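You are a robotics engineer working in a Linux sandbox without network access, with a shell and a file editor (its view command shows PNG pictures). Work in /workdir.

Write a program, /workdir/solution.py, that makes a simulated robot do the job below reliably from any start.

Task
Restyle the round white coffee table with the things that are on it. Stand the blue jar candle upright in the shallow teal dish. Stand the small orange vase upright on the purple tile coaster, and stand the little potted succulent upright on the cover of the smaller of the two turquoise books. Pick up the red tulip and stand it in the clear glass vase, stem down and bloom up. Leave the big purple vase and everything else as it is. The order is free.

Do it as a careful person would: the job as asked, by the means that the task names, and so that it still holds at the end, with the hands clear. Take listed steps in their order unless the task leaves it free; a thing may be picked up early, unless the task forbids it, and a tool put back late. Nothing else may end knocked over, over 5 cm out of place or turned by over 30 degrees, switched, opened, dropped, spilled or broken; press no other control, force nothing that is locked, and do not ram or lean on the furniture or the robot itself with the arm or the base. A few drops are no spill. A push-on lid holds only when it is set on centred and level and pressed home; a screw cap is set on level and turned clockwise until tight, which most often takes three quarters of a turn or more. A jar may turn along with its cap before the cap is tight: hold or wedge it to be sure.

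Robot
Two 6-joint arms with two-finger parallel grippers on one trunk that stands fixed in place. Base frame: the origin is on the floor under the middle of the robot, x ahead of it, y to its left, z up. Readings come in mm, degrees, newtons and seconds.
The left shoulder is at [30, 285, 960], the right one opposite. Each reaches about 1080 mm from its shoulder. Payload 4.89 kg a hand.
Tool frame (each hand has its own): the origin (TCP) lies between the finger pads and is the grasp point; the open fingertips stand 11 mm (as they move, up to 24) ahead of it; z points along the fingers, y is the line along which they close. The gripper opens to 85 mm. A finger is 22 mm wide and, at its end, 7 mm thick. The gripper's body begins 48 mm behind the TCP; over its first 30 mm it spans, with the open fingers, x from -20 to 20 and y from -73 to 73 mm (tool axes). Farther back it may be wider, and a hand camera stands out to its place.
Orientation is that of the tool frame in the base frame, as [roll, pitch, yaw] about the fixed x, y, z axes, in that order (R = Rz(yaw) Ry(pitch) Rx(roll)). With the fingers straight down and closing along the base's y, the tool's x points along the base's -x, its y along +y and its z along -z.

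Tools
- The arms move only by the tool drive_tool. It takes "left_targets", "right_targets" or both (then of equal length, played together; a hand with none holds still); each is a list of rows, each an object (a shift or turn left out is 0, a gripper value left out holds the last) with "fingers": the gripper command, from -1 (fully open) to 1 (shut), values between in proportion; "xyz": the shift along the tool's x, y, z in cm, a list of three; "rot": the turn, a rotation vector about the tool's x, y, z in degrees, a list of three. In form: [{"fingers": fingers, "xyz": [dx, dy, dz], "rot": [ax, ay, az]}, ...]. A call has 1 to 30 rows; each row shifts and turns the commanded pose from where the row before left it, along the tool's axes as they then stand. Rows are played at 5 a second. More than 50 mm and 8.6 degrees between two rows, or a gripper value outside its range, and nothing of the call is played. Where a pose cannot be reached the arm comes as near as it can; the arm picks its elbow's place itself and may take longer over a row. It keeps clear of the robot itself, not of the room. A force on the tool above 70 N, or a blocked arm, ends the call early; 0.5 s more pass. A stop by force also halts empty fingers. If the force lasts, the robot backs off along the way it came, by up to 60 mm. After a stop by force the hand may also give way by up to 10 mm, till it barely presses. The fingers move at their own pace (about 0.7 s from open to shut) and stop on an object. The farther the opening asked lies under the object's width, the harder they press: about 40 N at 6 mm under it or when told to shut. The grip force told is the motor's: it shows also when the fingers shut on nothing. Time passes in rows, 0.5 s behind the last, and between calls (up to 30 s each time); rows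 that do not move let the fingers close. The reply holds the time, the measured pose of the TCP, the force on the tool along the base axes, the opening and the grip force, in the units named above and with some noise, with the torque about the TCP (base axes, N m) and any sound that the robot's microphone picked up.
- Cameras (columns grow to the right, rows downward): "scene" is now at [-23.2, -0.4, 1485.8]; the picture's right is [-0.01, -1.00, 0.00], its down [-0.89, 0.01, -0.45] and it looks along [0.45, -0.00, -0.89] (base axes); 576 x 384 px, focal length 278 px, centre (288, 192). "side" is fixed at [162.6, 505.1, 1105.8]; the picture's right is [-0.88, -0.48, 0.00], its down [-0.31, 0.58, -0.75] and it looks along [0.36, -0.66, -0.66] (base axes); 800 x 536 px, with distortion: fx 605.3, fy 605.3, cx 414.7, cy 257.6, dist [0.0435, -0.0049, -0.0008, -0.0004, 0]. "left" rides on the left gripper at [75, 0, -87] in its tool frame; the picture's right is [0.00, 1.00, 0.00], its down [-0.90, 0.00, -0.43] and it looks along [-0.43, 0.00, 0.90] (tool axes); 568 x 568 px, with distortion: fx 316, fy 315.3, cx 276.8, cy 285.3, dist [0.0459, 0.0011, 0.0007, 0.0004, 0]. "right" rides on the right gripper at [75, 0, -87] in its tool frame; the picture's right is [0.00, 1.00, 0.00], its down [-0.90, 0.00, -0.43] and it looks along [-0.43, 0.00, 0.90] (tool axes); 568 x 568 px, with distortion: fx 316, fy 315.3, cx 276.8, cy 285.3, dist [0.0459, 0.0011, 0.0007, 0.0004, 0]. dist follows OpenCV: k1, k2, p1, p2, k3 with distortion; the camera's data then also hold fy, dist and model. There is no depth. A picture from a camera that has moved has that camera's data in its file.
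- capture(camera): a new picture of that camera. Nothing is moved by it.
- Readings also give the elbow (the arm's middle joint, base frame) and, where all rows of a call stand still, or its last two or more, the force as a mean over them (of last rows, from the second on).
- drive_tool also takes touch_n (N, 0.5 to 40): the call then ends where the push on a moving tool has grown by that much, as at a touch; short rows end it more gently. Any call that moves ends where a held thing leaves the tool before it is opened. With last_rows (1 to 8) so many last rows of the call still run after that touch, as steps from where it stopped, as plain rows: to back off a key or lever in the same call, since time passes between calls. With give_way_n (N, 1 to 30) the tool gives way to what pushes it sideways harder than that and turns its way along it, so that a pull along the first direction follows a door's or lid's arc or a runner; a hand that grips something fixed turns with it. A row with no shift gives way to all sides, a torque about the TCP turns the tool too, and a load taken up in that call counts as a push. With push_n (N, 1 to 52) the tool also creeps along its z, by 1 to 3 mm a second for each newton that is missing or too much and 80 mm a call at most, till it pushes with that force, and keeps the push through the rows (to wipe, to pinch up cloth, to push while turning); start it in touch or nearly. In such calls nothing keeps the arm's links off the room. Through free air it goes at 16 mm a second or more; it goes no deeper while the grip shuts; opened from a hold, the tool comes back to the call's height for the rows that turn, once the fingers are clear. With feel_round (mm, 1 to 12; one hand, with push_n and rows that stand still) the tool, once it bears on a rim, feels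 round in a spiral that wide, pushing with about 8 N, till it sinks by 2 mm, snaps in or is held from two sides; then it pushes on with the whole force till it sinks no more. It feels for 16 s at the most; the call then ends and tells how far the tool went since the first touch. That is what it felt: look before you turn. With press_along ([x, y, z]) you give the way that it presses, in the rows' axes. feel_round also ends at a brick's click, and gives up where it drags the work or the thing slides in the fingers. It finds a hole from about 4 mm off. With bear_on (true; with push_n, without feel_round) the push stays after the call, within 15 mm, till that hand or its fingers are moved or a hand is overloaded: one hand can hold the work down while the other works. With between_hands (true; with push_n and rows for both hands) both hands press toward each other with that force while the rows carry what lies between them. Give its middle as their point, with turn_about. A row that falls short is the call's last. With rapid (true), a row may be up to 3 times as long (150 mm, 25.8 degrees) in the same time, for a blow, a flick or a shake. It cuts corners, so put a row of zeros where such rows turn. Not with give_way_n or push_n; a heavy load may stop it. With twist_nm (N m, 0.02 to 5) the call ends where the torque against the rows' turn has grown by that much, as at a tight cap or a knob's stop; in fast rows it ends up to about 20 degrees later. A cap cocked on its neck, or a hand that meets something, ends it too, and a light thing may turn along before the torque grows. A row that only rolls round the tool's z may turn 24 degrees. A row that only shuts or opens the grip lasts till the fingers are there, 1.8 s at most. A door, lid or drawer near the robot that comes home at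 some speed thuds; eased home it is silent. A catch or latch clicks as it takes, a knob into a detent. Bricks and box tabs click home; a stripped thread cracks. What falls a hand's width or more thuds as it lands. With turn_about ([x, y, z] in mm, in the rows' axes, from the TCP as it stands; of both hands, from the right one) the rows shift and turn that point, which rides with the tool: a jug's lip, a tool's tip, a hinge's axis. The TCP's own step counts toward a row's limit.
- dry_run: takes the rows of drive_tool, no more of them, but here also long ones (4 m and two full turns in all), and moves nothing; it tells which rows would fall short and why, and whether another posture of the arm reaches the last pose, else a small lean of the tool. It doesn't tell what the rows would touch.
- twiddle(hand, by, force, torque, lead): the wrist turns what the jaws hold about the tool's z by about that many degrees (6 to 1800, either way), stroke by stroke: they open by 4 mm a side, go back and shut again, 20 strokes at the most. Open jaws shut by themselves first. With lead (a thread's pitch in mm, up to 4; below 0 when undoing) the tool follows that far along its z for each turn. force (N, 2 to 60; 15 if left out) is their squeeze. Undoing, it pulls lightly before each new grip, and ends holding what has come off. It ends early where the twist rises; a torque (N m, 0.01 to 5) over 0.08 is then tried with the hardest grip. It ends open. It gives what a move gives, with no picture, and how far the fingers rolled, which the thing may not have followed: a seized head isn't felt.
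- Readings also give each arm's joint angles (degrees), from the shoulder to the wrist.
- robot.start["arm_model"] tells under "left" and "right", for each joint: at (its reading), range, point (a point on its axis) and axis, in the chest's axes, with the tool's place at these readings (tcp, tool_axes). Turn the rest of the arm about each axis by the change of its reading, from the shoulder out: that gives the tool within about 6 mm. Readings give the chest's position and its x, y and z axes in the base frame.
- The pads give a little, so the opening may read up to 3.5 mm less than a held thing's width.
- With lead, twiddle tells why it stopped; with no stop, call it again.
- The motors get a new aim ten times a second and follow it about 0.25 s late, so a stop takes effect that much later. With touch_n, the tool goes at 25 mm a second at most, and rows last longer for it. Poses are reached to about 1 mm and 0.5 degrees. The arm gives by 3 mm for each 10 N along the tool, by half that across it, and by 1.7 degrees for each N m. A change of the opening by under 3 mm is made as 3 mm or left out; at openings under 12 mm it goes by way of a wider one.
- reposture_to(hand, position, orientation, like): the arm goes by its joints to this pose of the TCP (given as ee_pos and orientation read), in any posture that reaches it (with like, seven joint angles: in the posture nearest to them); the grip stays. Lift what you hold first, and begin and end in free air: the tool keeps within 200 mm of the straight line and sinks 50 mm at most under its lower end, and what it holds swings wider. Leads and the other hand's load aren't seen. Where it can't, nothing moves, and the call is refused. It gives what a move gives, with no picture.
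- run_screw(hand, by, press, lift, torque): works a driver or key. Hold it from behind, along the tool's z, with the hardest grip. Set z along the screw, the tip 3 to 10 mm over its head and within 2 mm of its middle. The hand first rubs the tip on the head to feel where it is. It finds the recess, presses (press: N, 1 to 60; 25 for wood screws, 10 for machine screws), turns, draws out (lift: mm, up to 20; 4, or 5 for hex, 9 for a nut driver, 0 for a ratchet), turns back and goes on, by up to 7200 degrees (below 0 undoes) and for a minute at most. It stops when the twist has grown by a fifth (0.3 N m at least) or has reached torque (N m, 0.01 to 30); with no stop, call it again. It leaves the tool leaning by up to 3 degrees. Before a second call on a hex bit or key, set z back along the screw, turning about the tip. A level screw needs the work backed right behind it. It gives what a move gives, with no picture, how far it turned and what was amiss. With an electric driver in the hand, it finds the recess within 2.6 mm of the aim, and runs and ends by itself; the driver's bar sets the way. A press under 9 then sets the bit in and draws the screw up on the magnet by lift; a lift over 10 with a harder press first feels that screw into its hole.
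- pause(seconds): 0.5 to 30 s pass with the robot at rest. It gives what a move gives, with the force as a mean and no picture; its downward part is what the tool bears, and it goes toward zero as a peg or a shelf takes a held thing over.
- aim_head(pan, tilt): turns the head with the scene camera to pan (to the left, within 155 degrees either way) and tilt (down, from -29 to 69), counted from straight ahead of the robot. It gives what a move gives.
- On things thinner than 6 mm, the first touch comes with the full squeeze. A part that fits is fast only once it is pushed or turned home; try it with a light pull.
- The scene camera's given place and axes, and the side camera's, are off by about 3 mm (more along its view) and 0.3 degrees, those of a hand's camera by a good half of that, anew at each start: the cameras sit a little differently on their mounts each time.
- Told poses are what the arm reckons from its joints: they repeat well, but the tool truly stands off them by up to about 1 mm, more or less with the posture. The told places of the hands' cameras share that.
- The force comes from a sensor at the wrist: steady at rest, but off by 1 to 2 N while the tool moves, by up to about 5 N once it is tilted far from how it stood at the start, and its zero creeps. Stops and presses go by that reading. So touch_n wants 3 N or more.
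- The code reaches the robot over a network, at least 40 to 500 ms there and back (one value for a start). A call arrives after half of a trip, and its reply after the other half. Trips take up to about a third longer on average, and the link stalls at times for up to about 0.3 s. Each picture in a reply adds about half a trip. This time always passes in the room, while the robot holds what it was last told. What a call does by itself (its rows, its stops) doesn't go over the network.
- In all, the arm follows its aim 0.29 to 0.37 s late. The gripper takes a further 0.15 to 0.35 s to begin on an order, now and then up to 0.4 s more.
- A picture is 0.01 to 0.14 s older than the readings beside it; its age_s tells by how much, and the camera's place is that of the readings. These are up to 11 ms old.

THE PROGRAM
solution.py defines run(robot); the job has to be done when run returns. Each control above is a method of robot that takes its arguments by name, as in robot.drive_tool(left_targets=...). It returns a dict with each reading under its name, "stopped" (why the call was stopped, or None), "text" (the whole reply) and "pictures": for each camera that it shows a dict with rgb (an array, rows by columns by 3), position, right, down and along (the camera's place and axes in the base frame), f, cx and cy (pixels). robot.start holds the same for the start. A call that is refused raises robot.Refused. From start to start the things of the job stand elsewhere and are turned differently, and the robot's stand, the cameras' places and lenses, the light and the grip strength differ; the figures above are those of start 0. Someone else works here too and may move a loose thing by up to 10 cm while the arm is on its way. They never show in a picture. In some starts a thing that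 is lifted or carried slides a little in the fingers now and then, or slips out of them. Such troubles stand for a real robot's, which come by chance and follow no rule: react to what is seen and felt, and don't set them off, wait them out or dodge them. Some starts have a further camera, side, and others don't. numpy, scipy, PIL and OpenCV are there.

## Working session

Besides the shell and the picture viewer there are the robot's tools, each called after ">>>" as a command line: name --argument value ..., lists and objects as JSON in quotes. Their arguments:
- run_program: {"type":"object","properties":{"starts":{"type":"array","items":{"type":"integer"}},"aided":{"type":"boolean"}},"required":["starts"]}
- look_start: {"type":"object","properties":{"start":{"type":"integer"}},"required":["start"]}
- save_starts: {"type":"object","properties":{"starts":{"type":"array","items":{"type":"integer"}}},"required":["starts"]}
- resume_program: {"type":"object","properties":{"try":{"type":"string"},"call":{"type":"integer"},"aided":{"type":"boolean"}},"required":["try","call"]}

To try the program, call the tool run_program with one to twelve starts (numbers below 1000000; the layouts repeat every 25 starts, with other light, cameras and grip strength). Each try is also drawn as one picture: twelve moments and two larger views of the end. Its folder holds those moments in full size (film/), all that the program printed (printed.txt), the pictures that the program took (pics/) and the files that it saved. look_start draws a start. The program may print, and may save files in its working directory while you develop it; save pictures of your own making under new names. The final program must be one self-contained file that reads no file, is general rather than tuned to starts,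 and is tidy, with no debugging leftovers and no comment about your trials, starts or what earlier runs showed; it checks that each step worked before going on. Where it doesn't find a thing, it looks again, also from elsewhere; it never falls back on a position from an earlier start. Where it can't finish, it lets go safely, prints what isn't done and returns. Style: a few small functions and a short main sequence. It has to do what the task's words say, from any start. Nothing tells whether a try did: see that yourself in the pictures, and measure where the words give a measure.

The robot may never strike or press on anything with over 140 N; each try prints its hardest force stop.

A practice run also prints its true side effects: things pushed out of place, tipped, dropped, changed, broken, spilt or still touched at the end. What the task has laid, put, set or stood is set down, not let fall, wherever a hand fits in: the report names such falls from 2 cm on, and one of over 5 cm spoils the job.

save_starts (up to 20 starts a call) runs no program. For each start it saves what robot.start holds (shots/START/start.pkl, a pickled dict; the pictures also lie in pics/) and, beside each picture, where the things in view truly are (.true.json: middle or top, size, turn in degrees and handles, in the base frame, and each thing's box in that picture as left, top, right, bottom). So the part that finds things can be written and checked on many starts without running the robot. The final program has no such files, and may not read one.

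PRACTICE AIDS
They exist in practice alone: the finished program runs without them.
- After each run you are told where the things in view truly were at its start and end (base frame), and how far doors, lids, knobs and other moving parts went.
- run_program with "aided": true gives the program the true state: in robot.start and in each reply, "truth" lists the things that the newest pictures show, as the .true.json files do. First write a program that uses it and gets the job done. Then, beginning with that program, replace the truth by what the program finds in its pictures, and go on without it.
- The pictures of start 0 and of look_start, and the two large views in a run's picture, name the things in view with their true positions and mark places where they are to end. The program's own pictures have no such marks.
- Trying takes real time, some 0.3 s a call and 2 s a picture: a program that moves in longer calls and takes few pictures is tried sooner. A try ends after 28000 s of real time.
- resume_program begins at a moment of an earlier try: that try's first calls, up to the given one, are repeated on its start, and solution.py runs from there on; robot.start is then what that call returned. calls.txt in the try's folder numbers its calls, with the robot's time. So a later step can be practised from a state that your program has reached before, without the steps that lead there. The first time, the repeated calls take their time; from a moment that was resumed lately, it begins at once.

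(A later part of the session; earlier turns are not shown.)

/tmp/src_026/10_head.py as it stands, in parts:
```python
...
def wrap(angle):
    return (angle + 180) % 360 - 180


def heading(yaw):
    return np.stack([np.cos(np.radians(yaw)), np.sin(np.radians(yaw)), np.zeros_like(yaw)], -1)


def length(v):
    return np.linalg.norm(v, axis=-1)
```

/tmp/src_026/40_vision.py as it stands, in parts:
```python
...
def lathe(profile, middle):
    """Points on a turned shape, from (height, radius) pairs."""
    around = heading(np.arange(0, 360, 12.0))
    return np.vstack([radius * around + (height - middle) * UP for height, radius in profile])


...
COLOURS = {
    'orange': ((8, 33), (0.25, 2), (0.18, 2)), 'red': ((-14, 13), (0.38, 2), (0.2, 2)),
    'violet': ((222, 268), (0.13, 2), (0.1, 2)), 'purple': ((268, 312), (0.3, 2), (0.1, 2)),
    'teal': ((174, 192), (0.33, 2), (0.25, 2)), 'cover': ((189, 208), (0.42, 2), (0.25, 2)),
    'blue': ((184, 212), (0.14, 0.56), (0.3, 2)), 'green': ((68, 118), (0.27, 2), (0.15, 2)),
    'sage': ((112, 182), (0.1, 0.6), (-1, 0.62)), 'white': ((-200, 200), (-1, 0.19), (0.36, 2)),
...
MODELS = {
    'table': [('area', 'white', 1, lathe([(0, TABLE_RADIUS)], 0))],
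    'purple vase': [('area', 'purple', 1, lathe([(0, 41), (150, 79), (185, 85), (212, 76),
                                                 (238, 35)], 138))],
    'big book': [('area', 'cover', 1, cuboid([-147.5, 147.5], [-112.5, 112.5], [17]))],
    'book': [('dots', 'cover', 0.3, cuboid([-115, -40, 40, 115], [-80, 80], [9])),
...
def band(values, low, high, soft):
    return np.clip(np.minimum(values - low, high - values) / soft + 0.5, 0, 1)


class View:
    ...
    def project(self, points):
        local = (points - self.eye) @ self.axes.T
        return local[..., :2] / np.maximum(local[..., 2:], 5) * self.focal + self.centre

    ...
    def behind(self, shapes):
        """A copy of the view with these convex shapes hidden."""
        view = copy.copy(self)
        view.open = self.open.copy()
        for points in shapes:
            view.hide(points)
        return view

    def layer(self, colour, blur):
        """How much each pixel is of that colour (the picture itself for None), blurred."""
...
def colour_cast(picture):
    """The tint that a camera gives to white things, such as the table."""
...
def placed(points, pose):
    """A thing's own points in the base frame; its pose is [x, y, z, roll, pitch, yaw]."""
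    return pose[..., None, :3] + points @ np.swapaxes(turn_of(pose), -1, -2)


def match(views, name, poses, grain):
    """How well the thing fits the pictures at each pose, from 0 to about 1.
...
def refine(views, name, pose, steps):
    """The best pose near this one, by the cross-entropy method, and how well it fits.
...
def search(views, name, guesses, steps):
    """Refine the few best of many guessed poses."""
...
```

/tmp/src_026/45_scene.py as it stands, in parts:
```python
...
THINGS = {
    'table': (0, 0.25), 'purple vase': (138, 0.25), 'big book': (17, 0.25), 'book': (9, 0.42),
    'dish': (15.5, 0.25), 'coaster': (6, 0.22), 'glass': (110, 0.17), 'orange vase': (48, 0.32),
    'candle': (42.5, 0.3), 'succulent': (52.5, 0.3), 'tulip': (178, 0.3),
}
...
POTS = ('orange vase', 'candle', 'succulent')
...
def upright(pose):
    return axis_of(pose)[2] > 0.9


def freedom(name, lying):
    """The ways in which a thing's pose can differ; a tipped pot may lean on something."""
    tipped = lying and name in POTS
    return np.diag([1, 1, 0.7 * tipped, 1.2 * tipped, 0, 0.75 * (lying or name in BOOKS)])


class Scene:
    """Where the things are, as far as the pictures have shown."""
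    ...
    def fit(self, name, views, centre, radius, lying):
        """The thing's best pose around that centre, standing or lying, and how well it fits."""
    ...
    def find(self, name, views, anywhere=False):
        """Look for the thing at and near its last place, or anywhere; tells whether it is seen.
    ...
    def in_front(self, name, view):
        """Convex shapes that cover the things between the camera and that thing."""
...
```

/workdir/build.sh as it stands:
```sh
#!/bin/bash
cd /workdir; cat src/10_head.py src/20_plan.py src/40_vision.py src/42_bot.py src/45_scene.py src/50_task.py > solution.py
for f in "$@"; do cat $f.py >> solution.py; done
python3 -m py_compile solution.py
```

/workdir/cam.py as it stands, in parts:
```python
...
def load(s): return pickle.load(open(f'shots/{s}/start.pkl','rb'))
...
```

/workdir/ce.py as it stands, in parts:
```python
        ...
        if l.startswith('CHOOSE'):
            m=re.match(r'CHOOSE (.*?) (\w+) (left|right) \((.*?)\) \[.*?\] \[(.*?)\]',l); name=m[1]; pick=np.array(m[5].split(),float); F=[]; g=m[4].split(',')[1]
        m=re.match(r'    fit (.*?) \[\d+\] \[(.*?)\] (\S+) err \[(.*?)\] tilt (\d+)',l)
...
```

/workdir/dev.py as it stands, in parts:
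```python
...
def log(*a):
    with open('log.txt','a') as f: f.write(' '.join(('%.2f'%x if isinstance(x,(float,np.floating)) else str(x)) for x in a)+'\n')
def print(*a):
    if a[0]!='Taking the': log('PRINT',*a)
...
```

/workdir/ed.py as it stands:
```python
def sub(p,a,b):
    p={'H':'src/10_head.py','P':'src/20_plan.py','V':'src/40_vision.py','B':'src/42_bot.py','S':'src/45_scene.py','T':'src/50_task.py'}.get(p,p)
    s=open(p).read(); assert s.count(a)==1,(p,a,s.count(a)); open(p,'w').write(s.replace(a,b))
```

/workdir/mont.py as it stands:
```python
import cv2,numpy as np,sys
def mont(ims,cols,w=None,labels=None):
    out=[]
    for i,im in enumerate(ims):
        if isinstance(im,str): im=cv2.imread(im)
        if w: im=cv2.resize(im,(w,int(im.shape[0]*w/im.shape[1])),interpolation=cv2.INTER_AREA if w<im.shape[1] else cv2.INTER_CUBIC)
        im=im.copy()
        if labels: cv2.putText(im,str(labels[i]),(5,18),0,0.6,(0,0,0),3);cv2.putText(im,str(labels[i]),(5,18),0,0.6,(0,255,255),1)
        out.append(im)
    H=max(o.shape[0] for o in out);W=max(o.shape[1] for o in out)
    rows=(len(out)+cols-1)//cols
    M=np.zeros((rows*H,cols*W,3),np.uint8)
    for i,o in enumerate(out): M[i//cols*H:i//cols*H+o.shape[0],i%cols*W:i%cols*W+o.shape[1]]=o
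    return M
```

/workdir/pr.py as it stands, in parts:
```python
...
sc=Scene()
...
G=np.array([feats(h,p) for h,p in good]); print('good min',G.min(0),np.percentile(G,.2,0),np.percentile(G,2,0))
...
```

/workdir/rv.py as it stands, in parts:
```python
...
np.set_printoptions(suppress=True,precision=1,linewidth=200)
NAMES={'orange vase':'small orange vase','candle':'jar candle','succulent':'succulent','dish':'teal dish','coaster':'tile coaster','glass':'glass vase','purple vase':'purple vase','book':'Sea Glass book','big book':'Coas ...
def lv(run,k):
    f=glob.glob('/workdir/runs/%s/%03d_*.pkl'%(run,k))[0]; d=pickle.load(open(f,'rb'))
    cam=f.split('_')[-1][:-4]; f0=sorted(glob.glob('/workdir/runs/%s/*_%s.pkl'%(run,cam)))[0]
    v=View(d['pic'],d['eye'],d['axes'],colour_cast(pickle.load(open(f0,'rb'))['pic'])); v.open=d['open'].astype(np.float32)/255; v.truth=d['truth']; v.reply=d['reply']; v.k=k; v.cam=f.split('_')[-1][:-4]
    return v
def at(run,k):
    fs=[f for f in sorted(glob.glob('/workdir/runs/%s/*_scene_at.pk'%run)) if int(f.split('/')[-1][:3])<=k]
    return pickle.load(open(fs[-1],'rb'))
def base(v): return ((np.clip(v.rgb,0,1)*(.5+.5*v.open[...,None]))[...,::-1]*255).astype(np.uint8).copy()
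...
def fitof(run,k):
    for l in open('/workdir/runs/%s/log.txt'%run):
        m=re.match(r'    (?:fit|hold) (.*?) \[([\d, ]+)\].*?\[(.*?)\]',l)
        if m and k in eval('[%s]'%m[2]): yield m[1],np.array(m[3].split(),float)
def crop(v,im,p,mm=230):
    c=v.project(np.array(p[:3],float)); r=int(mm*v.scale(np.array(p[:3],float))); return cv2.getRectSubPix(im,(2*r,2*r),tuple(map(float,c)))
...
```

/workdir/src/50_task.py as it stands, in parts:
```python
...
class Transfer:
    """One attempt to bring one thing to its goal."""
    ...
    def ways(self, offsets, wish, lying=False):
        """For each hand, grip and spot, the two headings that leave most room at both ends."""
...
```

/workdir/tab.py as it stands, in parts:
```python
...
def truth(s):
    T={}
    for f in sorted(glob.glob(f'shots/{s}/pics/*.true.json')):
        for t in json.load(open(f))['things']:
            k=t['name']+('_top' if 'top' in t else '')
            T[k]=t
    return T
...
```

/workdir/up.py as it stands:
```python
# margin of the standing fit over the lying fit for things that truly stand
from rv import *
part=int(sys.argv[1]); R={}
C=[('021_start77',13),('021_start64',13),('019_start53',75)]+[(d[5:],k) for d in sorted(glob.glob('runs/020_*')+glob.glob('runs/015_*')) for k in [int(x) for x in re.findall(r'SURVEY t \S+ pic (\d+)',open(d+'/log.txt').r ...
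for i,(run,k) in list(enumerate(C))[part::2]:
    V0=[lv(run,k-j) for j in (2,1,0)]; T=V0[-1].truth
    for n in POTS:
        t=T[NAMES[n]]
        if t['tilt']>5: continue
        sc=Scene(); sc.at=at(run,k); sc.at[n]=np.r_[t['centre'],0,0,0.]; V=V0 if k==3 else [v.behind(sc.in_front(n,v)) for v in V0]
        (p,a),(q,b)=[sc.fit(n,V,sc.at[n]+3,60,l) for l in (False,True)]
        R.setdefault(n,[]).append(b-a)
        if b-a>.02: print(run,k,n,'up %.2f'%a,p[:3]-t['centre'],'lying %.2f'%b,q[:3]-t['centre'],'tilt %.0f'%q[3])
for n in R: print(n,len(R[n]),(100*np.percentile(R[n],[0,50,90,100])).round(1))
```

View /workdir/v/c115b.png

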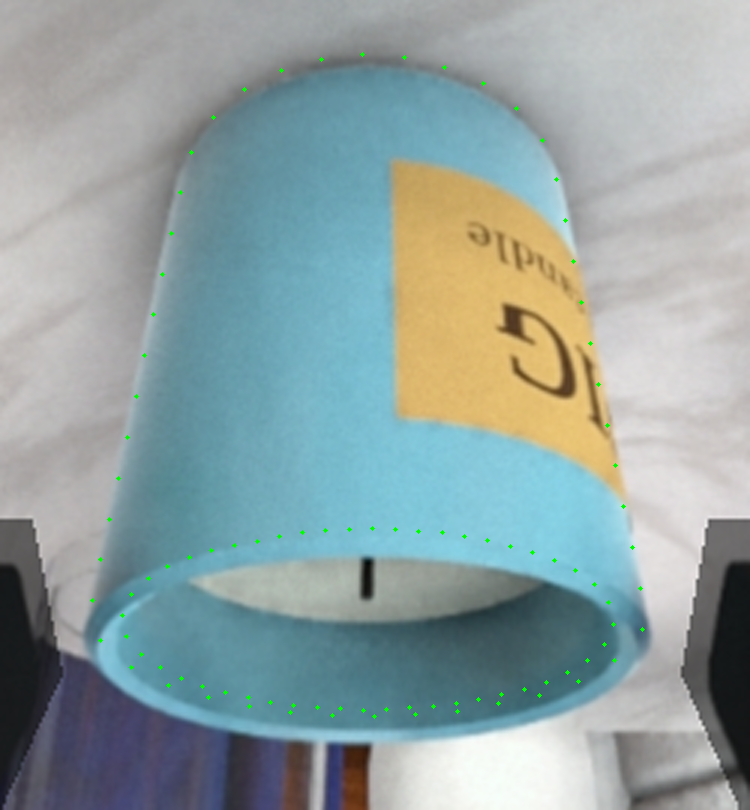

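```bash
cd /workdir && python3 - <<'EOF'
from ed import sub
sub('V',"""    'brown': ((-20, 24), (0.3, 2), (-1, 0.43)),
""","""    'brown': ((-20, 24), (0.3, 2), (-1, 0.43)), 'yellow': ((33, 48), (0.3, 0.66), (0.45, 2)),
""")
sub('V',"""    'candle': [('area', 'blue', 2,""","""    'candle': [('area', 'blue or yellow', 2,""")
sub('V',"""                (low, high), saturation, value = COLOURS[colour]
                image = (band(abs(wrap(hsv[..., 0] - (low + high) / 2)), -9, (high - low) / 2, 4)
                         * band(hsv[..., 1], *saturation, 0.1) * band(hsv[..., 2], *value, 0.12))
""","""                image = sum(share_of(hsv, *COLOURS[name]) for name in colour.split(' or '))
""")
sub('V',"""class View:
""","""def share_of(hsv, hue, saturation, value):
    \"\"\"How well each pixel lies within these ranges, from 0 to 1.\"\"\"
    return (band(abs(wrap(hsv[..., 0] - sum(hue) / 2)), -9, (hue[1] - hue[0]) / 2, 4)
            * band(hsv[..., 1], *saturation, 0.1) * band(hsv[..., 2], *value, 0.12))


class View:
""")
EOF
cat > cc.py <<'EOF'
# candle close-ups: variant 0 = blue only, 1 = with label
from rv import *
var=int(sys.argv[1]); name='candle'
if var==0: MODELS[name][0]=('area','blue')+MODELS[name][0][2:]
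rng=np.random.default_rng(1); R=[[],[],[]]
for d in sorted(glob.glob('runs/015_*')+glob.glob('runs/02[047]_*')):
    run=d[5:]; i=0
    for l in open(d+'/log.txt'):
        if l.startswith('CHOOSE'): i=0; m=re.search(r'\[.*?\] \[(.*?)\]',l); yaw=float(m[1].split()[3])
        m=re.match(r'    fit candle \[(\d+)\].*tilt 0',l)
        if not m or i>2: continue
        k=int(m[1]); v=lv(run,k); sc=Scene(); sc.at=at(run,k); true=np.array(v.truth['jar candle']['centre'],float)
        sc.at[name]=np.r_[true+np.r_[rng.normal(0,2,2),.5],0,0,0]; ok=sc.find(name,[v]); e=sc.at[name][:3]-true; h=heading(np.array(yaw))
        s=match([v],name,sc.at[name][None],.7)[0]; R[i].append((e@h,np.cross(h,e)[2],s)); i+=1
        if length(e)>5 or not ok: print(run,k,e,'%.2f'%s,ok,end=' | ')
print()
for r in R: r=np.array(r); print(var,len(r),'mean',r.mean(0)[:2],'sd',r.std(0)[:2],'score',(100*np.percentile(r[:,2],[0,10,50])).round())
EOF
(timeout 570 python3 cc.py 0 > /tmp/c0 2>&1 & timeout 570 python3 cc.py 1 > /tmp/c1 2>&1; wait); cat /tmp/c0 /tmp/c1 | cut -c1-900
```

```text
024_start68 21 [-3.9 -7.2  0.5] 0.51 True | 027_start115 22 [  1.1 -18.1   0.5] 0.46 True | 027_start115 28 [  1.1 -17.9   0.5] 0.47 True | 027_start115 34 [  1.3 -18.7   0.5] 0.46 True | 
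0 61 mean [-0.2  0.1] sd [1.1 0.6] score [27. 43. 51.]
0 61 mean [0.6 0.1] sd [1.6 0.6] score [32. 39. 49.]
0 57 mean [ 1.4 -0.2] sd [4.  1.2] score [42. 47. 59.]
024_start68 21 [-3.9 -7.3  0.5] 0.51 True | 027_start115 34 [  1.4 -18.7   0.5] 0.51 True | 
1 61 mean [-0.2  0.1] sd [1.1 0.6] score [27. 48. 54.]
1 61 mean [0.6 0.1] sd [1.6 0.6] score [31. 43. 53.]
1 57 mean [ 0.8 -0. ] sd [2.6 0.8] score [43. 51. 62.]
```

```bash
cd /workdir && sed -i "s/^rng=np.random.default_rng(1); R=/if var==2: MODELS[name].append(('edge',None,1,MODELS[name][0][3]))\nif var==3: MODELS[name][1]=('edge',None,.5,MODELS[name][1][3])\nrng=np.random.default_rng(1); R=/" cc.py; (timeout 570 python3 cc.py 2 > /tmp/c0 2>&1 & timeout 570 python3 cc.py 3 > /tmp/c1 2>&1; wait); cat /tmp/c0 /tmp/c1 | cut -c1-900
```

```text
024_start68 21 [-3.9 -7.   0.5] 0.51 True | 
2 61 mean [-0.1  0.1] sd [1.1 0.6] score [29. 47. 53.]
2 61 mean [0.5 0.1] sd [1.6 0.6] score [31. 45. 52.]
2 57 mean [0.6 0.1] sd [1.1 0.5] score [43. 51. 61.]
027_start104 20 [ 0.9 -0.5  0.5] 0.21 False | 
3 61 mean [-0.1  0.1] sd [1.1 0.6] score [21. 47. 54.]
3 61 mean [0.5 0.1] sd [1.2 0.5] score [31. 45. 55.]
3 57 mean [0.5 0.1] sd [1.1 0.4] score [42. 53. 64.]
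```

```bash
cd /workdir && python3 - <<'EOF'
from ed import sub
sub('V',"""    'candle': [('area', 'blue or yellow', 2, lathe([(1, 35.3), (85, 38)], 42.5)),
""","""    'candle': [('area', 'blue or yellow', 2, lathe(JAR, 42.5)), ('edge', None, 1, lathe(JAR, 42.5)),
""")
sub('V',"POT = [","JAR = [(1, 35.3), (85, 38)]\nPOT = [")
EOF
python3 - <<'EOF'
from rv import *
ims=[]
for run,k in (('027_start104',20),('027_start104',21)):
    v=lv(run,k); p=np.r_[v.truth['jar candle']['centre'],0,0,0.]
    a=crop(v,base(v),p,90); b=crop(v,(np.clip(v.layer('blue or yellow',0),0,1)[...,None]*np.array([255,255,255])).astype(np.uint8),p,90)
    ims+=[cv2.resize(x,(280,280)) for x in (a,b)]
    hsv=cv2.cvtColor(v.rgb,cv2.COLOR_RGB2HSV); c=v.project(p[:3]).astype(int); print(np.percentile(hsv[c[1]-20:c[1]+10,c[0]-25:c[0]+25].reshape(-1,3)*[1,100,100],[10,50,90],0))
    print(colour_cast(pickle.load(open(sorted(glob.glob('runs/%s/*_left.pkl'%run))[0],'rb'))['pic'])*100)
cv2.imwrite('v/c104.png',np.hstack(ims))
EOF
```

```text
[[137.7   6.6  77. ]
 [166.8  22.5  99.4]
 [179.9  30.6 100.2]]
[ 94.9  99.8 105.3]
[[165.8  22.3  95.8]
 [168.5  27.1  99.8]
 [178.2  31.8 100.2]]
[ 94.9  99.8 105.3]
```

View /workdir/v/c104.png

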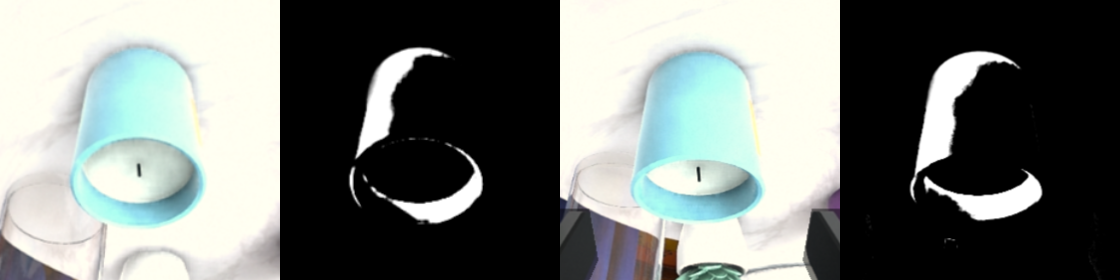

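```bash
cd /workdir && python3 - <<'EOF'
from ed import sub
sub('V',"""'yellow': ((33, 48), (0.3, 0.66), (0.45, 2)),
""","""'yellow': ((33, 48), (0.3, 0.66), (0.45, 2)),
    'glare': ((156, 184), (0.14, 0.42), (0.88, 2)),
""")
sub('V',"""    'candle': [('area', 'blue or yellow', 2, lathe(JAR, 42.5)), ('edge', None, 1, lathe(JAR, 42.5)),
               ('edge', None, 1, lathe([(85, 34)], 42.5))],""","""    'candle': [('area', 'blue or yellow or glare', 2, lathe(JAR, 42.5)),
               ('edge', None, 1, lathe(JAR, 42.5)), ('edge', None, 1, lathe([(85, 34)], 42.5))],""")
EOF
cat > lo.py <<'EOF'
import glob,re,numpy as np,sys
R={}
for f in sorted(sum([glob.glob('runs/%s/log.txt'%a) for a in sys.argv[1:]],[])):
    for l in open(f):
        m=re.match(r'    (fit|hold) (.*?) \[([\d, ]+)\].*\] (\S+) err',l)
        if m: R.setdefault((m[2],m[1]+('3' if ',' in m[3] else '1')),[]).append((float(m[4]),f[5:8]+f[14:-8],m[3].split(',')[0]))
for k in sorted(R):
    a=sorted(R[k]); print(k,len(a),'med %.2f'%a[len(a)//2][0],' '.join('%.2f(%s:%s)'%x for x in a[:4]))
EOF
python3 lo.py '015_*' '02[047]_*'; timeout 500 python3 cc.py 1 | cut -c1-600
```

```text
('book', 'fit3') 96 med 0.58 0.51(01566:68) 0.52(027116:56) 0.53(01570:46) 0.53(02079:50)
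('candle', 'fit1') 179 med 0.52 0.27(027104:20) 0.32(027104:21) 0.34(027115:42) 0.35(027115:27)
('candle', 'fit3') 16 med 0.58 0.35(02092:22) 0.44(027115:35) 0.46(027115:23) 0.46(027115:29)
('candle', 'hold3') 147 med 0.46 0.20(01572:30) 0.20(02092:35) 0.23(02089:30) 0.23(02468:35)
('coaster', 'fit3') 103 med 0.39 0.21(02089:14) 0.22(02092:14) 0.22(02476:19) 0.22(027114:14)
('dish', 'fit3') 94 med 0.62 0.49(027119:30) 0.50(01555:30) 0.51(01572:30) 0.51(027122:35)
('glass', 'fit3') 99 med 0.25 0.15(02477:72) 0.16(02093:62) 0.17(02484:62) 0.17(027116:72)
('orange vase', 'fit1') 167 med 0.55 0.38(027104:6) 0.40(027115:6) 0.41(02078:6) 0.43(027115:5)
('orange vase', 'fit3') 7 med 0.58 0.55(02485:6) 0.55(027120:6) 0.55(027122:6) 0.58(02471:6)
('orange vase', 'hold3') 145 med 0.54 0.39(027121:14) 0.40(02082:14) 0.40(02484:14) 0.40(027115:11)
('succulent', 'fit1') 158 med 0.46 0.34(02089:37) 0.35(02082:36) 0.36(027118:41) 0.37(01555:36)
('succulent', 'fit3') 3 med 0.48 0.42(027121:38) 0.48(027113:38) 0.49(02079:37)
('succulent', 'hold3') 149 med 0.54 0.36(01566:49) 0.36(01566:52) 0.42(01574:40) 0.43(02082:46)
('tulip', 'fit1') 144 med 0.56 0.55(01550:53) 0.55(01551:53) 0.55(01555:52) 0.55(01555:53)
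('tulip', 'fit3') 1 med 0.50 0.50(01562:1)
('tulip', 'hold3') 144 med 0.44 0.27(01550:62) 0.31(02475:69) 0.32(02090:56) 0.36(01550:56)
024_start68 21 [-3.9 -7.   0.5] 0.51 True | 
1 61 mean [-0.2  0.1] sd [1.2 0.6] score [34. 49. 54.]
1 61 mean [0.6 0.1] sd [1.5 0.6] score [36. 45. 53.]
1 57 mean [0.6 0.1] sd [1.1 0.5] score [46. 51. 61.]
```

```bash
cd /workdir && cat > sc0.py <<'EOF'
# from-scratch search for one thing in the first survey of logged runs; also best false score
from rv import *
name=sys.argv[1]; R=[]
for d in sorted(glob.glob('runs/015_*')+glob.glob('runs/02[047]_*')):
    run=d[5:]; V=[lv(run,k) for k in (1,2,3)]; sc=Scene(); sc.at=at(run,3); del sc.at[name]; true=np.array(V[-1].truth[NAMES[name]]['centre'],float)
    ok=sc.find(name,V,True); p=sc.at[name]; s=match(V,name,p[None],.7)[0]
    H=[v.behind([placed(MODELS[name][0][3]*1.3,p)]) for v in V]
    f=[sc.fit(name,H,sc.at['table'],350,l)[1] for l in (False,True)]
    R.append((length(p[:3]-true),s,*f,upright(p)))
R=np.array(R); np.set_printoptions(precision=2); print(name,len(R),'\n',np.percentile(R,[0,10,50,90,100],0))
EOF
(timeout 570 python3 sc0.py candle > /tmp/c0 2>&1 & (python3 ly.py 0 candle; python3 ly.py 1 candle) > /tmp/c1 2>&1; wait); cat /tmp/c0; grep -c . /tmp/c1; grep '<<<\|NOT' /tmp/c1; grep -o 's0\.[0-9]*' /tmp/c1 | sort | tr '\n' ' '
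```

```text
candle 48 
 [[0.64 0.49 0.28 0.34 1.  ]
 [1.03 0.53 0.3  0.36 1.  ]
 [2.07 0.57 0.32 0.37 1.  ]
 [3.66 0.62 0.35 0.39 1.  ]
 [5.22 0.64 0.37 0.42 1.  ]]
15
22 66 122 cand tilt 89 fit 78 e [ 5. -4. -1.] s0.50 yaw 222 was 137 3s  <<<
s0.50 s0.53 s0.54 s0.56 s0.56 s0.59 s0.60 s0.60 s0.61 s0.61 s0.62 s0.62 s0.62 s0.63 s0.63 
```

```bash
cd /workdir && (timeout 570 python3 up.py 0 > /tmp/c0 2>&1 & timeout 570 python3 up.py 1 > /tmp/c1 2>&1; wait); cat /tmp/c0 /tmp/c1 | cut -c1-200
```

```text
021_start77 13 orange vase up 0.69 [-2.   1.1  0. ] lying 0.71 [-3.6  1.6  2.1] tilt -3
orange vase 25 [-9.6 -5.   1.4  2.4]
candle 24 [-20.6  -6.6  -3.8  -1.9]
succulent 26 [-12.8  -6.4  -3.9  -3.2]
021_start64 13 orange vase up 0.65 [2.6 0.5 0. ] lying 0.71 [-1.3  2.9  5.4] tilt 1
015_start66 3 orange vase up 0.64 [4.  0.7 0. ] lying 0.68 [0.7 2.1 3.1] tilt -4
orange vase 26 [-9.7 -5.2  1.6  5.9]
candle 25 [-19.9 -10.3  -3.4  -1.4]
succulent 26 [-12.8  -7.5  -4.6  -1.6]
```

```bash
cd /workdir && cat > sc1.py <<'EOF'
# scores of the placed things in the last survey
from rv import *
R={}
for d in sorted(glob.glob('runs/015_*')+glob.glob('runs/02[047]_*')):
    run=d[5:]; k=int(re.findall(r'SURVEY t \S+ pic (\d+)',open(d+'/log.txt').read())[-1]); V=[lv(run,k-j) for j in (2,1,0)]; sc=Scene(); sc.at=at(run,k)
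    for n in POTS+('dish','coaster','book','glass'):
        W=[v.behind(sc.in_front(n,v)) for v in V]; p,s=refine(W,n,sc.at[n],2*freedom(n,False)); R.setdefault(n,[]).append(s)
for n in R: print(n,(100*np.percentile(R[n],[0,5,50,100])).round(),THINGS[n][1])
EOF
timeout 570 python3 sc1.py
```

```text
orange vase [59. 61. 68. 73.] 0.32
candle [43. 47. 51. 58.] 0.3
succulent [52. 55. 60. 64.] 0.3
dish [53. 61. 68. 75.] 0.25
coaster [32. 33. 38. 48.] 0.22
book [57. 58. 61. 64.] 0.42
glass [16. 19. 28. 40.] 0.17
```

```bash
cd /workdir && python3 - <<'EOF'
from ed import sub
sub('S',"'candle': (42.5, 0.3),","'candle': (42.5, 0.35),")
EOF
cat > wedge.py <<'EOF'
# practice only: first stand the succulent in the gap between the purple vase and the glass
_choose=Transfer.choose; _w=[]
def _wc(self):
    if self.name!='succulent' or self.tries: return _choose(self)
    sc=self.scene; P,G=sc.at['purple vase'][:3],sc.at['glass'][:3]; a=np.degrees(np.arctan2(*(G-P)[1::-1])); self.goal='table'
    rng=np.random.default_rng(int(P[0]*100)); self.room=-2
    for r in (123,128,135):
        for d in rng.permutation([-5,0,5,10,15]):
            off=(P+r*heading(np.array(a+d))-sc.at['table'][:3])*[1,1,0]
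            W=list(self.ways(off[None],off))
            if W:
                self.hand,self.grip,self.offset,self.pick,self.place=max(W,key=lambda w:w[0])[1:]
                log('CHOOSE',self.name,self.goal,self.hand,self.grip,self.offset,self.pick,self.place); log('PRINT WEDGE',r,d,'G%.0f'%length(self.place[:2]-G[:2])); return
    _choose(self)
Transfer.choose=_wc
EOF
./build.sh dev wedge
```

```text
(no output)
```

>>> run_program --starts '[104,123,124,125,126,127,132,134]' --aided true

```text
start 104: the program ran to its end; ended at 325 s after 165 calls; force stops 0; side effects: none; picture: runs/028_start104/film.png
truly, at the start (base frame, mm): jar candle middle [642.0, -93.0, 444.0], turned 83.0 degrees; teal dish middle [633.0, 122.0, 418.0], turned -174.0 degrees; small orange vase middle [883.0, 95.0, 502.0], turned -90.0 degrees; tile coaster middle [638.0, 275.0, 408.0], turned 99.0 degrees; succulent middle [763.0, -270.0, 454.0], turned -90.0 degrees; Sea Glass book middle [888.0, 115.0, 445.0], turned -94.0 degrees; red tulip middle [489.0, -10.0, 421.0], turned -90.0 degrees; glass vase top [633.0, -230.0, 414.0], turned -90.0 degrees; glass vase middle [633.0, -230.0, 512.0], turned -90.0 degrees; purple vase middle [883.0, -126.0, 540.0], turned -90.0 degrees; flowering branch middle [886.0, -104.0, 676.0], turned -90.0 degrees; Coastal Houses book middle [853.0, 135.0, 419.0], turned -88.0 degrees
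truly, at the end (base frame, mm): jar candle middle [633.0, 124.0, 450.0], turned 83.0 degrees; teal dish middle [633.0, 122.0, 418.0], turned -174.0 degrees; small orange vase middle [636.0, 278.0, 462.0], turned -60.0 degrees; tile coaster middle [638.0, 275.0, 408.0], turned 99.0 degrees; succulent middle [860.0, 116.0, 506.0], turned -161.0 degrees; Sea Glass book middle [888.0, 115.0, 445.0], turned -94.0 degrees; red tulip middle [640.0, -232.0, 590.0], turned -33.0 degrees

start 123: the program ran to its end; ended at 302 s after 165 calls; force stops 0; side effects: none; picture: runs/028_start123/film.png
truly, at the start (base frame, mm): jar candle middle [545.0, -162.0, 444.0], turned 95.0 degrees; teal dish middle [565.0, 42.0, 418.0], turned -90.0 degrees; small orange vase middle [850.0, 32.0, 502.0], turned -90.0 degrees; tile coaster middle [585.0, 206.0, 408.0], turned -152.0 degrees; succulent middle [730.0, -333.0, 454.0], turned -90.0 degrees; Sea Glass book middle [855.0, 52.0, 445.0], turned -94.0 degrees; red tulip middle [456.0, -73.0, 421.0], turned -90.0 degrees; glass vase middle [600.0, -293.0, 512.0], turned -90.0 degrees; flowering branch middle [853.0, -167.0, 676.0], turned -90.0 degrees; purple vase middle [850.0, -189.0, 540.0], turned -90.0 degrees; Coastal Houses book middle [820.0, 72.0, 419.0], turned -88.0 degrees
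truly, at the end (base frame, mm): jar candle middle [563.0, 43.0, 450.0], turned 95.0 degrees; teal dish middle [565.0, 42.0, 418.0], turned -90.0 degrees; small orange vase middle [586.0, 205.0, 462.0], turned -60.0 degrees; tile coaster middle [585.0, 206.0, 408.0], turned -152.0 degrees; succulent middle [858.0, 51.0, 506.0], turned -159.0 degrees; Sea Glass book middle [855.0, 52.0, 445.0], turned -94.0 degrees; red tulip middle [604.0, -311.0, 587.0], turned -60.0 degrees

start 124: the program ran to its end; ended at 352 s after 189 calls; force stops 0; side effects: none; picture: runs/028_start124/film.png
truly, at the start (base frame, mm): jar candle middle [551.0, -1.0, 444.0], turned -7.0 degrees; teal dish middle [565.0, 136.0, 418.0], turned -90.0 degrees; small orange vase middle [850.0, 126.0, 502.0], turned -90.0 degrees; tile coaster middle [591.0, 313.0, 408.0], turned -81.0 degrees; succulent middle [730.0, -239.0, 454.0], turned -90.0 degrees; Sea Glass book middle [855.0, 146.0, 445.0], turned -94.0 degrees; red tulip middle [456.0, 21.0, 421.0], turned -90.0 degrees; glass vase middle [606.0, -153.0, 512.0], turned 178.0 degrees; purple vase middle [850.0, -95.0, 540.0], turned -90.0 degrees; flowering branch middle [853.0, -73.0, 676.0], turned -90.0 degrees; Coastal Houses book middle [820.0, 166.0, 419.0], turned -88.0 degrees
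truly, at the end (base frame, mm): jar candle middle [562.0, 135.0, 450.0], turned -6.0 degrees; teal dish middle [565.0, 136.0, 418.0], turned -90.0 degrees; small orange vase middle [592.0, 310.0, 462.0], turned -83.0 degrees; tile coaster middle [591.0, 313.0, 408.0], turned -81.0 degrees; succulent middle [826.0, 125.0, 506.0], turned -137.0 degrees; Sea Glass book middle [855.0, 146.0, 445.0], turned -94.0 degrees; red tulip middle [617.0, -159.0, 593.0], turned -29.0 degrees

start 125: the program ran to its end; ended at 330 s after 174 calls; force stops 0; side effects: none; picture: runs/028_start125/film.png
truly, at the start (base frame, mm): jar candle middle [582.0, -183.0, 444.0], turned 110.0 degrees; teal dish middle [465.0, 16.0, 418.0], turned -90.0 degrees; small orange vase middle [750.0, 6.0, 502.0], turned -90.0 degrees; tile coaster middle [500.0, 161.0, 408.0], turned -90.0 degrees; succulent middle [630.0, -359.0, 454.0], turned -90.0 degrees; Sea Glass book middle [755.0, 26.0, 445.0], turned -94.0 degrees; red tulip middle [356.0, -99.0, 421.0], turned -90.0 degrees; glass vase middle [500.0, -319.0, 512.0], turned -90.0 degrees; Coastal Houses book middle [720.0, 46.0, 419.0], turned -88.0 degrees; flowering branch middle [753.0, -193.0, 676.0], turned -90.0 degrees; purple vase middle [750.0, -215.0, 540.0], turned -90.0 degrees
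truly, at the end (base frame, mm): jar candle middle [465.0, 18.0, 450.0], turned 110.0 degrees; teal dish middle [465.0, 16.0, 418.0], turned -90.0 degrees; small orange vase middle [498.0, 160.0, 462.0], turned -90.0 degrees; tile coaster middle [500.0, 161.0, 408.0], turned -90.0 degrees; succulent middle [759.0, 25.0, 506.0], turned 119.0 degrees; Sea Glass book middle [755.0, 26.0, 445.0], turned -94.0 degrees; red tulip middle [513.0, -287.0, 580.0], turned 75.0 degrees; flowering branch middle [753.0, -193.0, 676.0], turned -90.0 degrees; glass vase middle [500.0, -319.0, 512.0], turned -90.0 degrees

start 126: the program ran to its end; ended at 427 s after 213 calls; force stops 0; side effects: none; picture: runs/028_start126/film.png
truly, at the start (base frame, mm): jar candle middle [672.0, -104.0, 444.0], turned -51.0 degrees; teal dish middle [627.0, 55.0, 418.0], turned -90.0 degrees; small orange vase middle [912.0, 45.0, 502.0], turned -90.0 degrees; tile coaster middle [662.0, 200.0, 408.0], turned -90.0 degrees; succulent middle [792.0, -320.0, 454.0], turned -90.0 degrees; Sea Glass book middle [917.0, 65.0, 445.0], turned -94.0 degrees; red tulip middle [518.0, -60.0, 421.0], turned -90.0 degrees; glass vase top [662.0, -280.0, 414.0], turned -90.0 degrees; glass vase middle [662.0, -280.0, 512.0], turned -90.0 degrees; flowering branch middle [915.0, -154.0, 676.0], turned -90.0 degrees; purple vase middle [912.0, -176.0, 540.0], turned -90.0 degrees; Coastal Houses book middle [882.0, 85.0, 419.0], turned -88.0 degrees
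truly, at the end (base frame, mm): jar candle middle [626.0, 58.0, 450.0], turned -51.0 degrees; teal dish middle [627.0, 55.0, 418.0], turned -90.0 degrees; small orange vase middle [661.0, 199.0, 462.0], turned -133.0 degrees; tile coaster middle [662.0, 200.0, 408.0], turned -90.0 degrees; succulent middle [879.0, 65.0, 506.0], turned 164.0 degrees; Sea Glass book middle [917.0, 65.0, 445.0], turned -94.0 degrees; red tulip middle [664.0, -300.0, 587.0], turned -56.0 degrees

start 127: the program ran to its end; ended at 472 s after 213 calls; force stops 0; side effects: none; picture: runs/028_start127/film.png
truly, at the start (base frame, mm): jar candle middle [571.0, 4.0, 444.0], turned 56.0 degrees; teal dish middle [565.0, 141.0, 418.0], turned -90.0 degrees; small orange vase middle [850.0, 131.0, 502.0], turned -90.0 degrees; tile coaster middle [616.0, 315.0, 408.0], turned -106.0 degrees; succulent middle [730.0, -234.0, 454.0], turned -90.0 degrees; Sea Glass book middle [855.0, 151.0, 445.0], turned -94.0 degrees; red tulip middle [456.0, 26.0, 421.0], turned -90.0 degrees; glass vase top [612.0, -204.0, 414.0], turned -2.0 degrees; flowering branch middle [853.0, -68.0, 676.0], turned -90.0 degrees; glass vase middle [612.0, -204.0, 512.0], turned -2.0 degrees; purple vase middle [850.0, -90.0, 540.0], turned -90.0 degrees; Coastal Houses book middle [820.0, 171.0, 419.0], turned -88.0 degrees
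truly, at the end (base frame, mm): jar candle middle [566.0, 143.0, 450.0], turned 57.0 degrees; teal dish middle [565.0, 141.0, 418.0], turned -90.0 degrees; small orange vase middle [619.0, 317.0, 462.0], turned -59.0 degrees; tile coaster middle [616.0, 315.0, 408.0], turned -106.0 degrees; succulent middle [825.0, 154.0, 506.0], turned 169.0 degrees; Sea Glass book middle [855.0, 151.0, 445.0], turned -94.0 degrees; red tulip middle [620.0, -204.0, 589.0], turned -18.0 degrees

start 132: the program ran to its end; ended at 399 s after 189 calls; force stops 0; side effects: none; picture: runs/028_start132/film.png
truly, at the start (base frame, mm): jar candle middle [582.0, -50.0, 444.0], turned 77.0 degrees; teal dish middle [613.0, 99.0, 418.0], turned 178.0 degrees; small orange vase middle [859.0, 95.0, 502.0], turned -90.0 degrees; tile coaster middle [628.0, 277.0, 408.0], turned 77.0 degrees; succulent middle [739.0, -270.0, 454.0], turned -90.0 degrees; Sea Glass book middle [864.0, 115.0, 445.0], turned -94.0 degrees; red tulip middle [465.0, -10.0, 421.0], turned -90.0 degrees; glass vase middle [616.0, -185.0, 512.0], turned -165.0 degrees; purple vase middle [859.0, -126.0, 540.0], turned -90.0 degrees; flowering branch middle [862.0, -104.0, 676.0], turned -90.0 degrees; Coastal Houses book middle [829.0, 135.0, 419.0], turned -88.0 degrees
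truly, at the end (base frame, mm): jar candle middle [613.0, 101.0, 450.0], turned 79.0 degrees; teal dish middle [613.0, 99.0, 418.0], turned 178.0 degrees; small orange vase middle [625.0, 271.0, 462.0], turned -80.0 degrees; tile coaster middle [628.0, 277.0, 408.0], turned 77.0 degrees; succulent middle [838.0, 116.0, 506.0], turned -153.0 degrees; Sea Glass book middle [864.0, 115.0, 445.0], turned -94.0 degrees; red tulip middle [623.0, -202.0, 587.0], turned -51.0 degrees

start 134: the program ran to its end; ended at 437 s after 225 calls; force stops 0; side effects: none; picture: runs/028_start134/film.png
truly, at the start (base frame, mm): jar candle middle [749.0, -101.0, 444.0], turned -29.0 degrees; teal dish middle [654.0, 137.0, 418.0], turned 80.0 degrees; small orange vase middle [906.0, 95.0, 502.0], turned -90.0 degrees; tile coaster middle [687.0, 293.0, 408.0], turned 4.0 degrees; succulent middle [786.0, -270.0, 454.0], turned -90.0 degrees; Sea Glass book middle [911.0, 115.0, 445.0], turned -94.0 degrees; red tulip middle [512.0, -10.0, 421.0], turned -90.0 degrees; glass vase middle [676.0, -253.0, 512.0], turned 91.0 degrees; flowering branch middle [909.0, -104.0, 676.0], turned -90.0 degrees; purple vase middle [906.0, -126.0, 540.0], turned -90.0 degrees; Coastal Houses book middle [876.0, 135.0, 419.0], turned -88.0 degrees
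truly, at the end (base frame, mm): jar candle middle [653.0, 139.0, 450.0], turned -29.0 degrees; teal dish middle [654.0, 137.0, 418.0], turned 80.0 degrees; small orange vase middle [689.0, 294.0, 462.0], turned -90.0 degrees; tile coaster middle [687.0, 293.0, 408.0], turned 4.0 degrees; succulent middle [911.0, 114.0, 506.0], turned 125.0 degrees; Sea Glass book middle [911.0, 115.0, 445.0], turned -94.0 degrees; red tulip middle [678.0, -272.0, 587.0], turned -62.0 degrees
```

```bash
cd /workdir && python3 sm.py '028_*'
```

```text
== runs/028_start104
S3 [oran>coas l45] S19 [cand>dish l30] S35 [succ>tabl r45] !WEDGE 123 10 G151 S45 [succ>book r45] S61 [tuli>glas r55] S77 !All four things stand in their places. END real 573 cpu 85
== runs/028_start123
S3 [oran>coas l45] S19 [cand>dish r30] S35 [succ>tabl r53] !WEDGE 123 5 G151 S45 [succ>book r53] S61 [tuli>glas r55] S77 !All four things stand in their places. END real 556 cpu 87
== runs/028_start124
S3 [oran>coas l45] #20the held thing left the tool; the commanded p !Trouble: it slipped out of the jaws S13 [oran>coas l45] fit24:coaste,s0.13,e6NOT S29 [cand>dish l30] S45 [succ>tabl r-60] !WEDGE 123 10 G132 S55 [succ>book r45] S71 [tuli>glas r55] S87 !All four things stand in their places. END real 674 cpu 103
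== runs/028_start125
S3 [oran>coas l45] [oran>coas l45] S24 [cand>dish l30] hold35:slid0,s0.25,e1 S40 [succ>tabl r-60] !WEDGE 123 15 G153 S50 [succ>book r53] hold58:slid7,s0.49,e7 S66 [tuli>glas r75] fit74:glass,s0.17,e6 hold77:slid0,s0.22,e5 S82 !All four things stand in their places. END real 626 cpu 92
== runs/028_start126
S3 [oran>coas l45] S19 [cand>dish r30] S35 [succ>tabl r45] !WEDGE 123 15 G155 S45 [succ>book r53] hold50:slid39,s0.53,e3 !Trouble: it has slid too far in the jaws S55 [succ>book r53] hold60:slid41,s0.45,e4 !Trouble: it has slid too far in the jaws S65 [tuli>glas r55] S81 [succ>book r53] S97 !All four things stand in their places. END real 822 cpu 114
== runs/028_start127
S3 [oran>coas l45] S19 [cand>dish l30] S35 [succ>tabl r45] !WEDGE 123 5 G142 S45 [succ>book r53] !Trouble: no free way for the right hand S55 [succ>book r53] !Trouble: no free way for the right hand S65 [tuli>glas r55] S81 [succ>book r53] S97 !All four things stand in their places. END real 876 cpu 120
== runs/028_start132
S3 [oran>coas l45] #20the held thing left the tool; the commanded p !Trouble: it slipped out of the jaws S13 [oran>coas l35] S29 [cand>dish l30] S45 [succ>tabl r-60] !WEDGE 123 15 G138 S55 [succ>book r45] S71 [tuli>glas r55] S87 !All four things stand in their places. END real 703 cpu 100
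== runs/028_start134
S3 [oran>coas l45] [oran>coas l45] S24 [cand>dish l30] #63the held thing left the tool; the commanded p !Trouble: it slipped out of the jaws S34 [cand>dish l30] S50 [succ>tabl r53] !WEDGE 123 5 G144 hold55:slid3,s0.42,e7 S60 [succ>tabl r53] S70 [succ>book l35] S86 [tuli>glas r55] S102 !All four things stand in their places. END real 799 cpu 118
```

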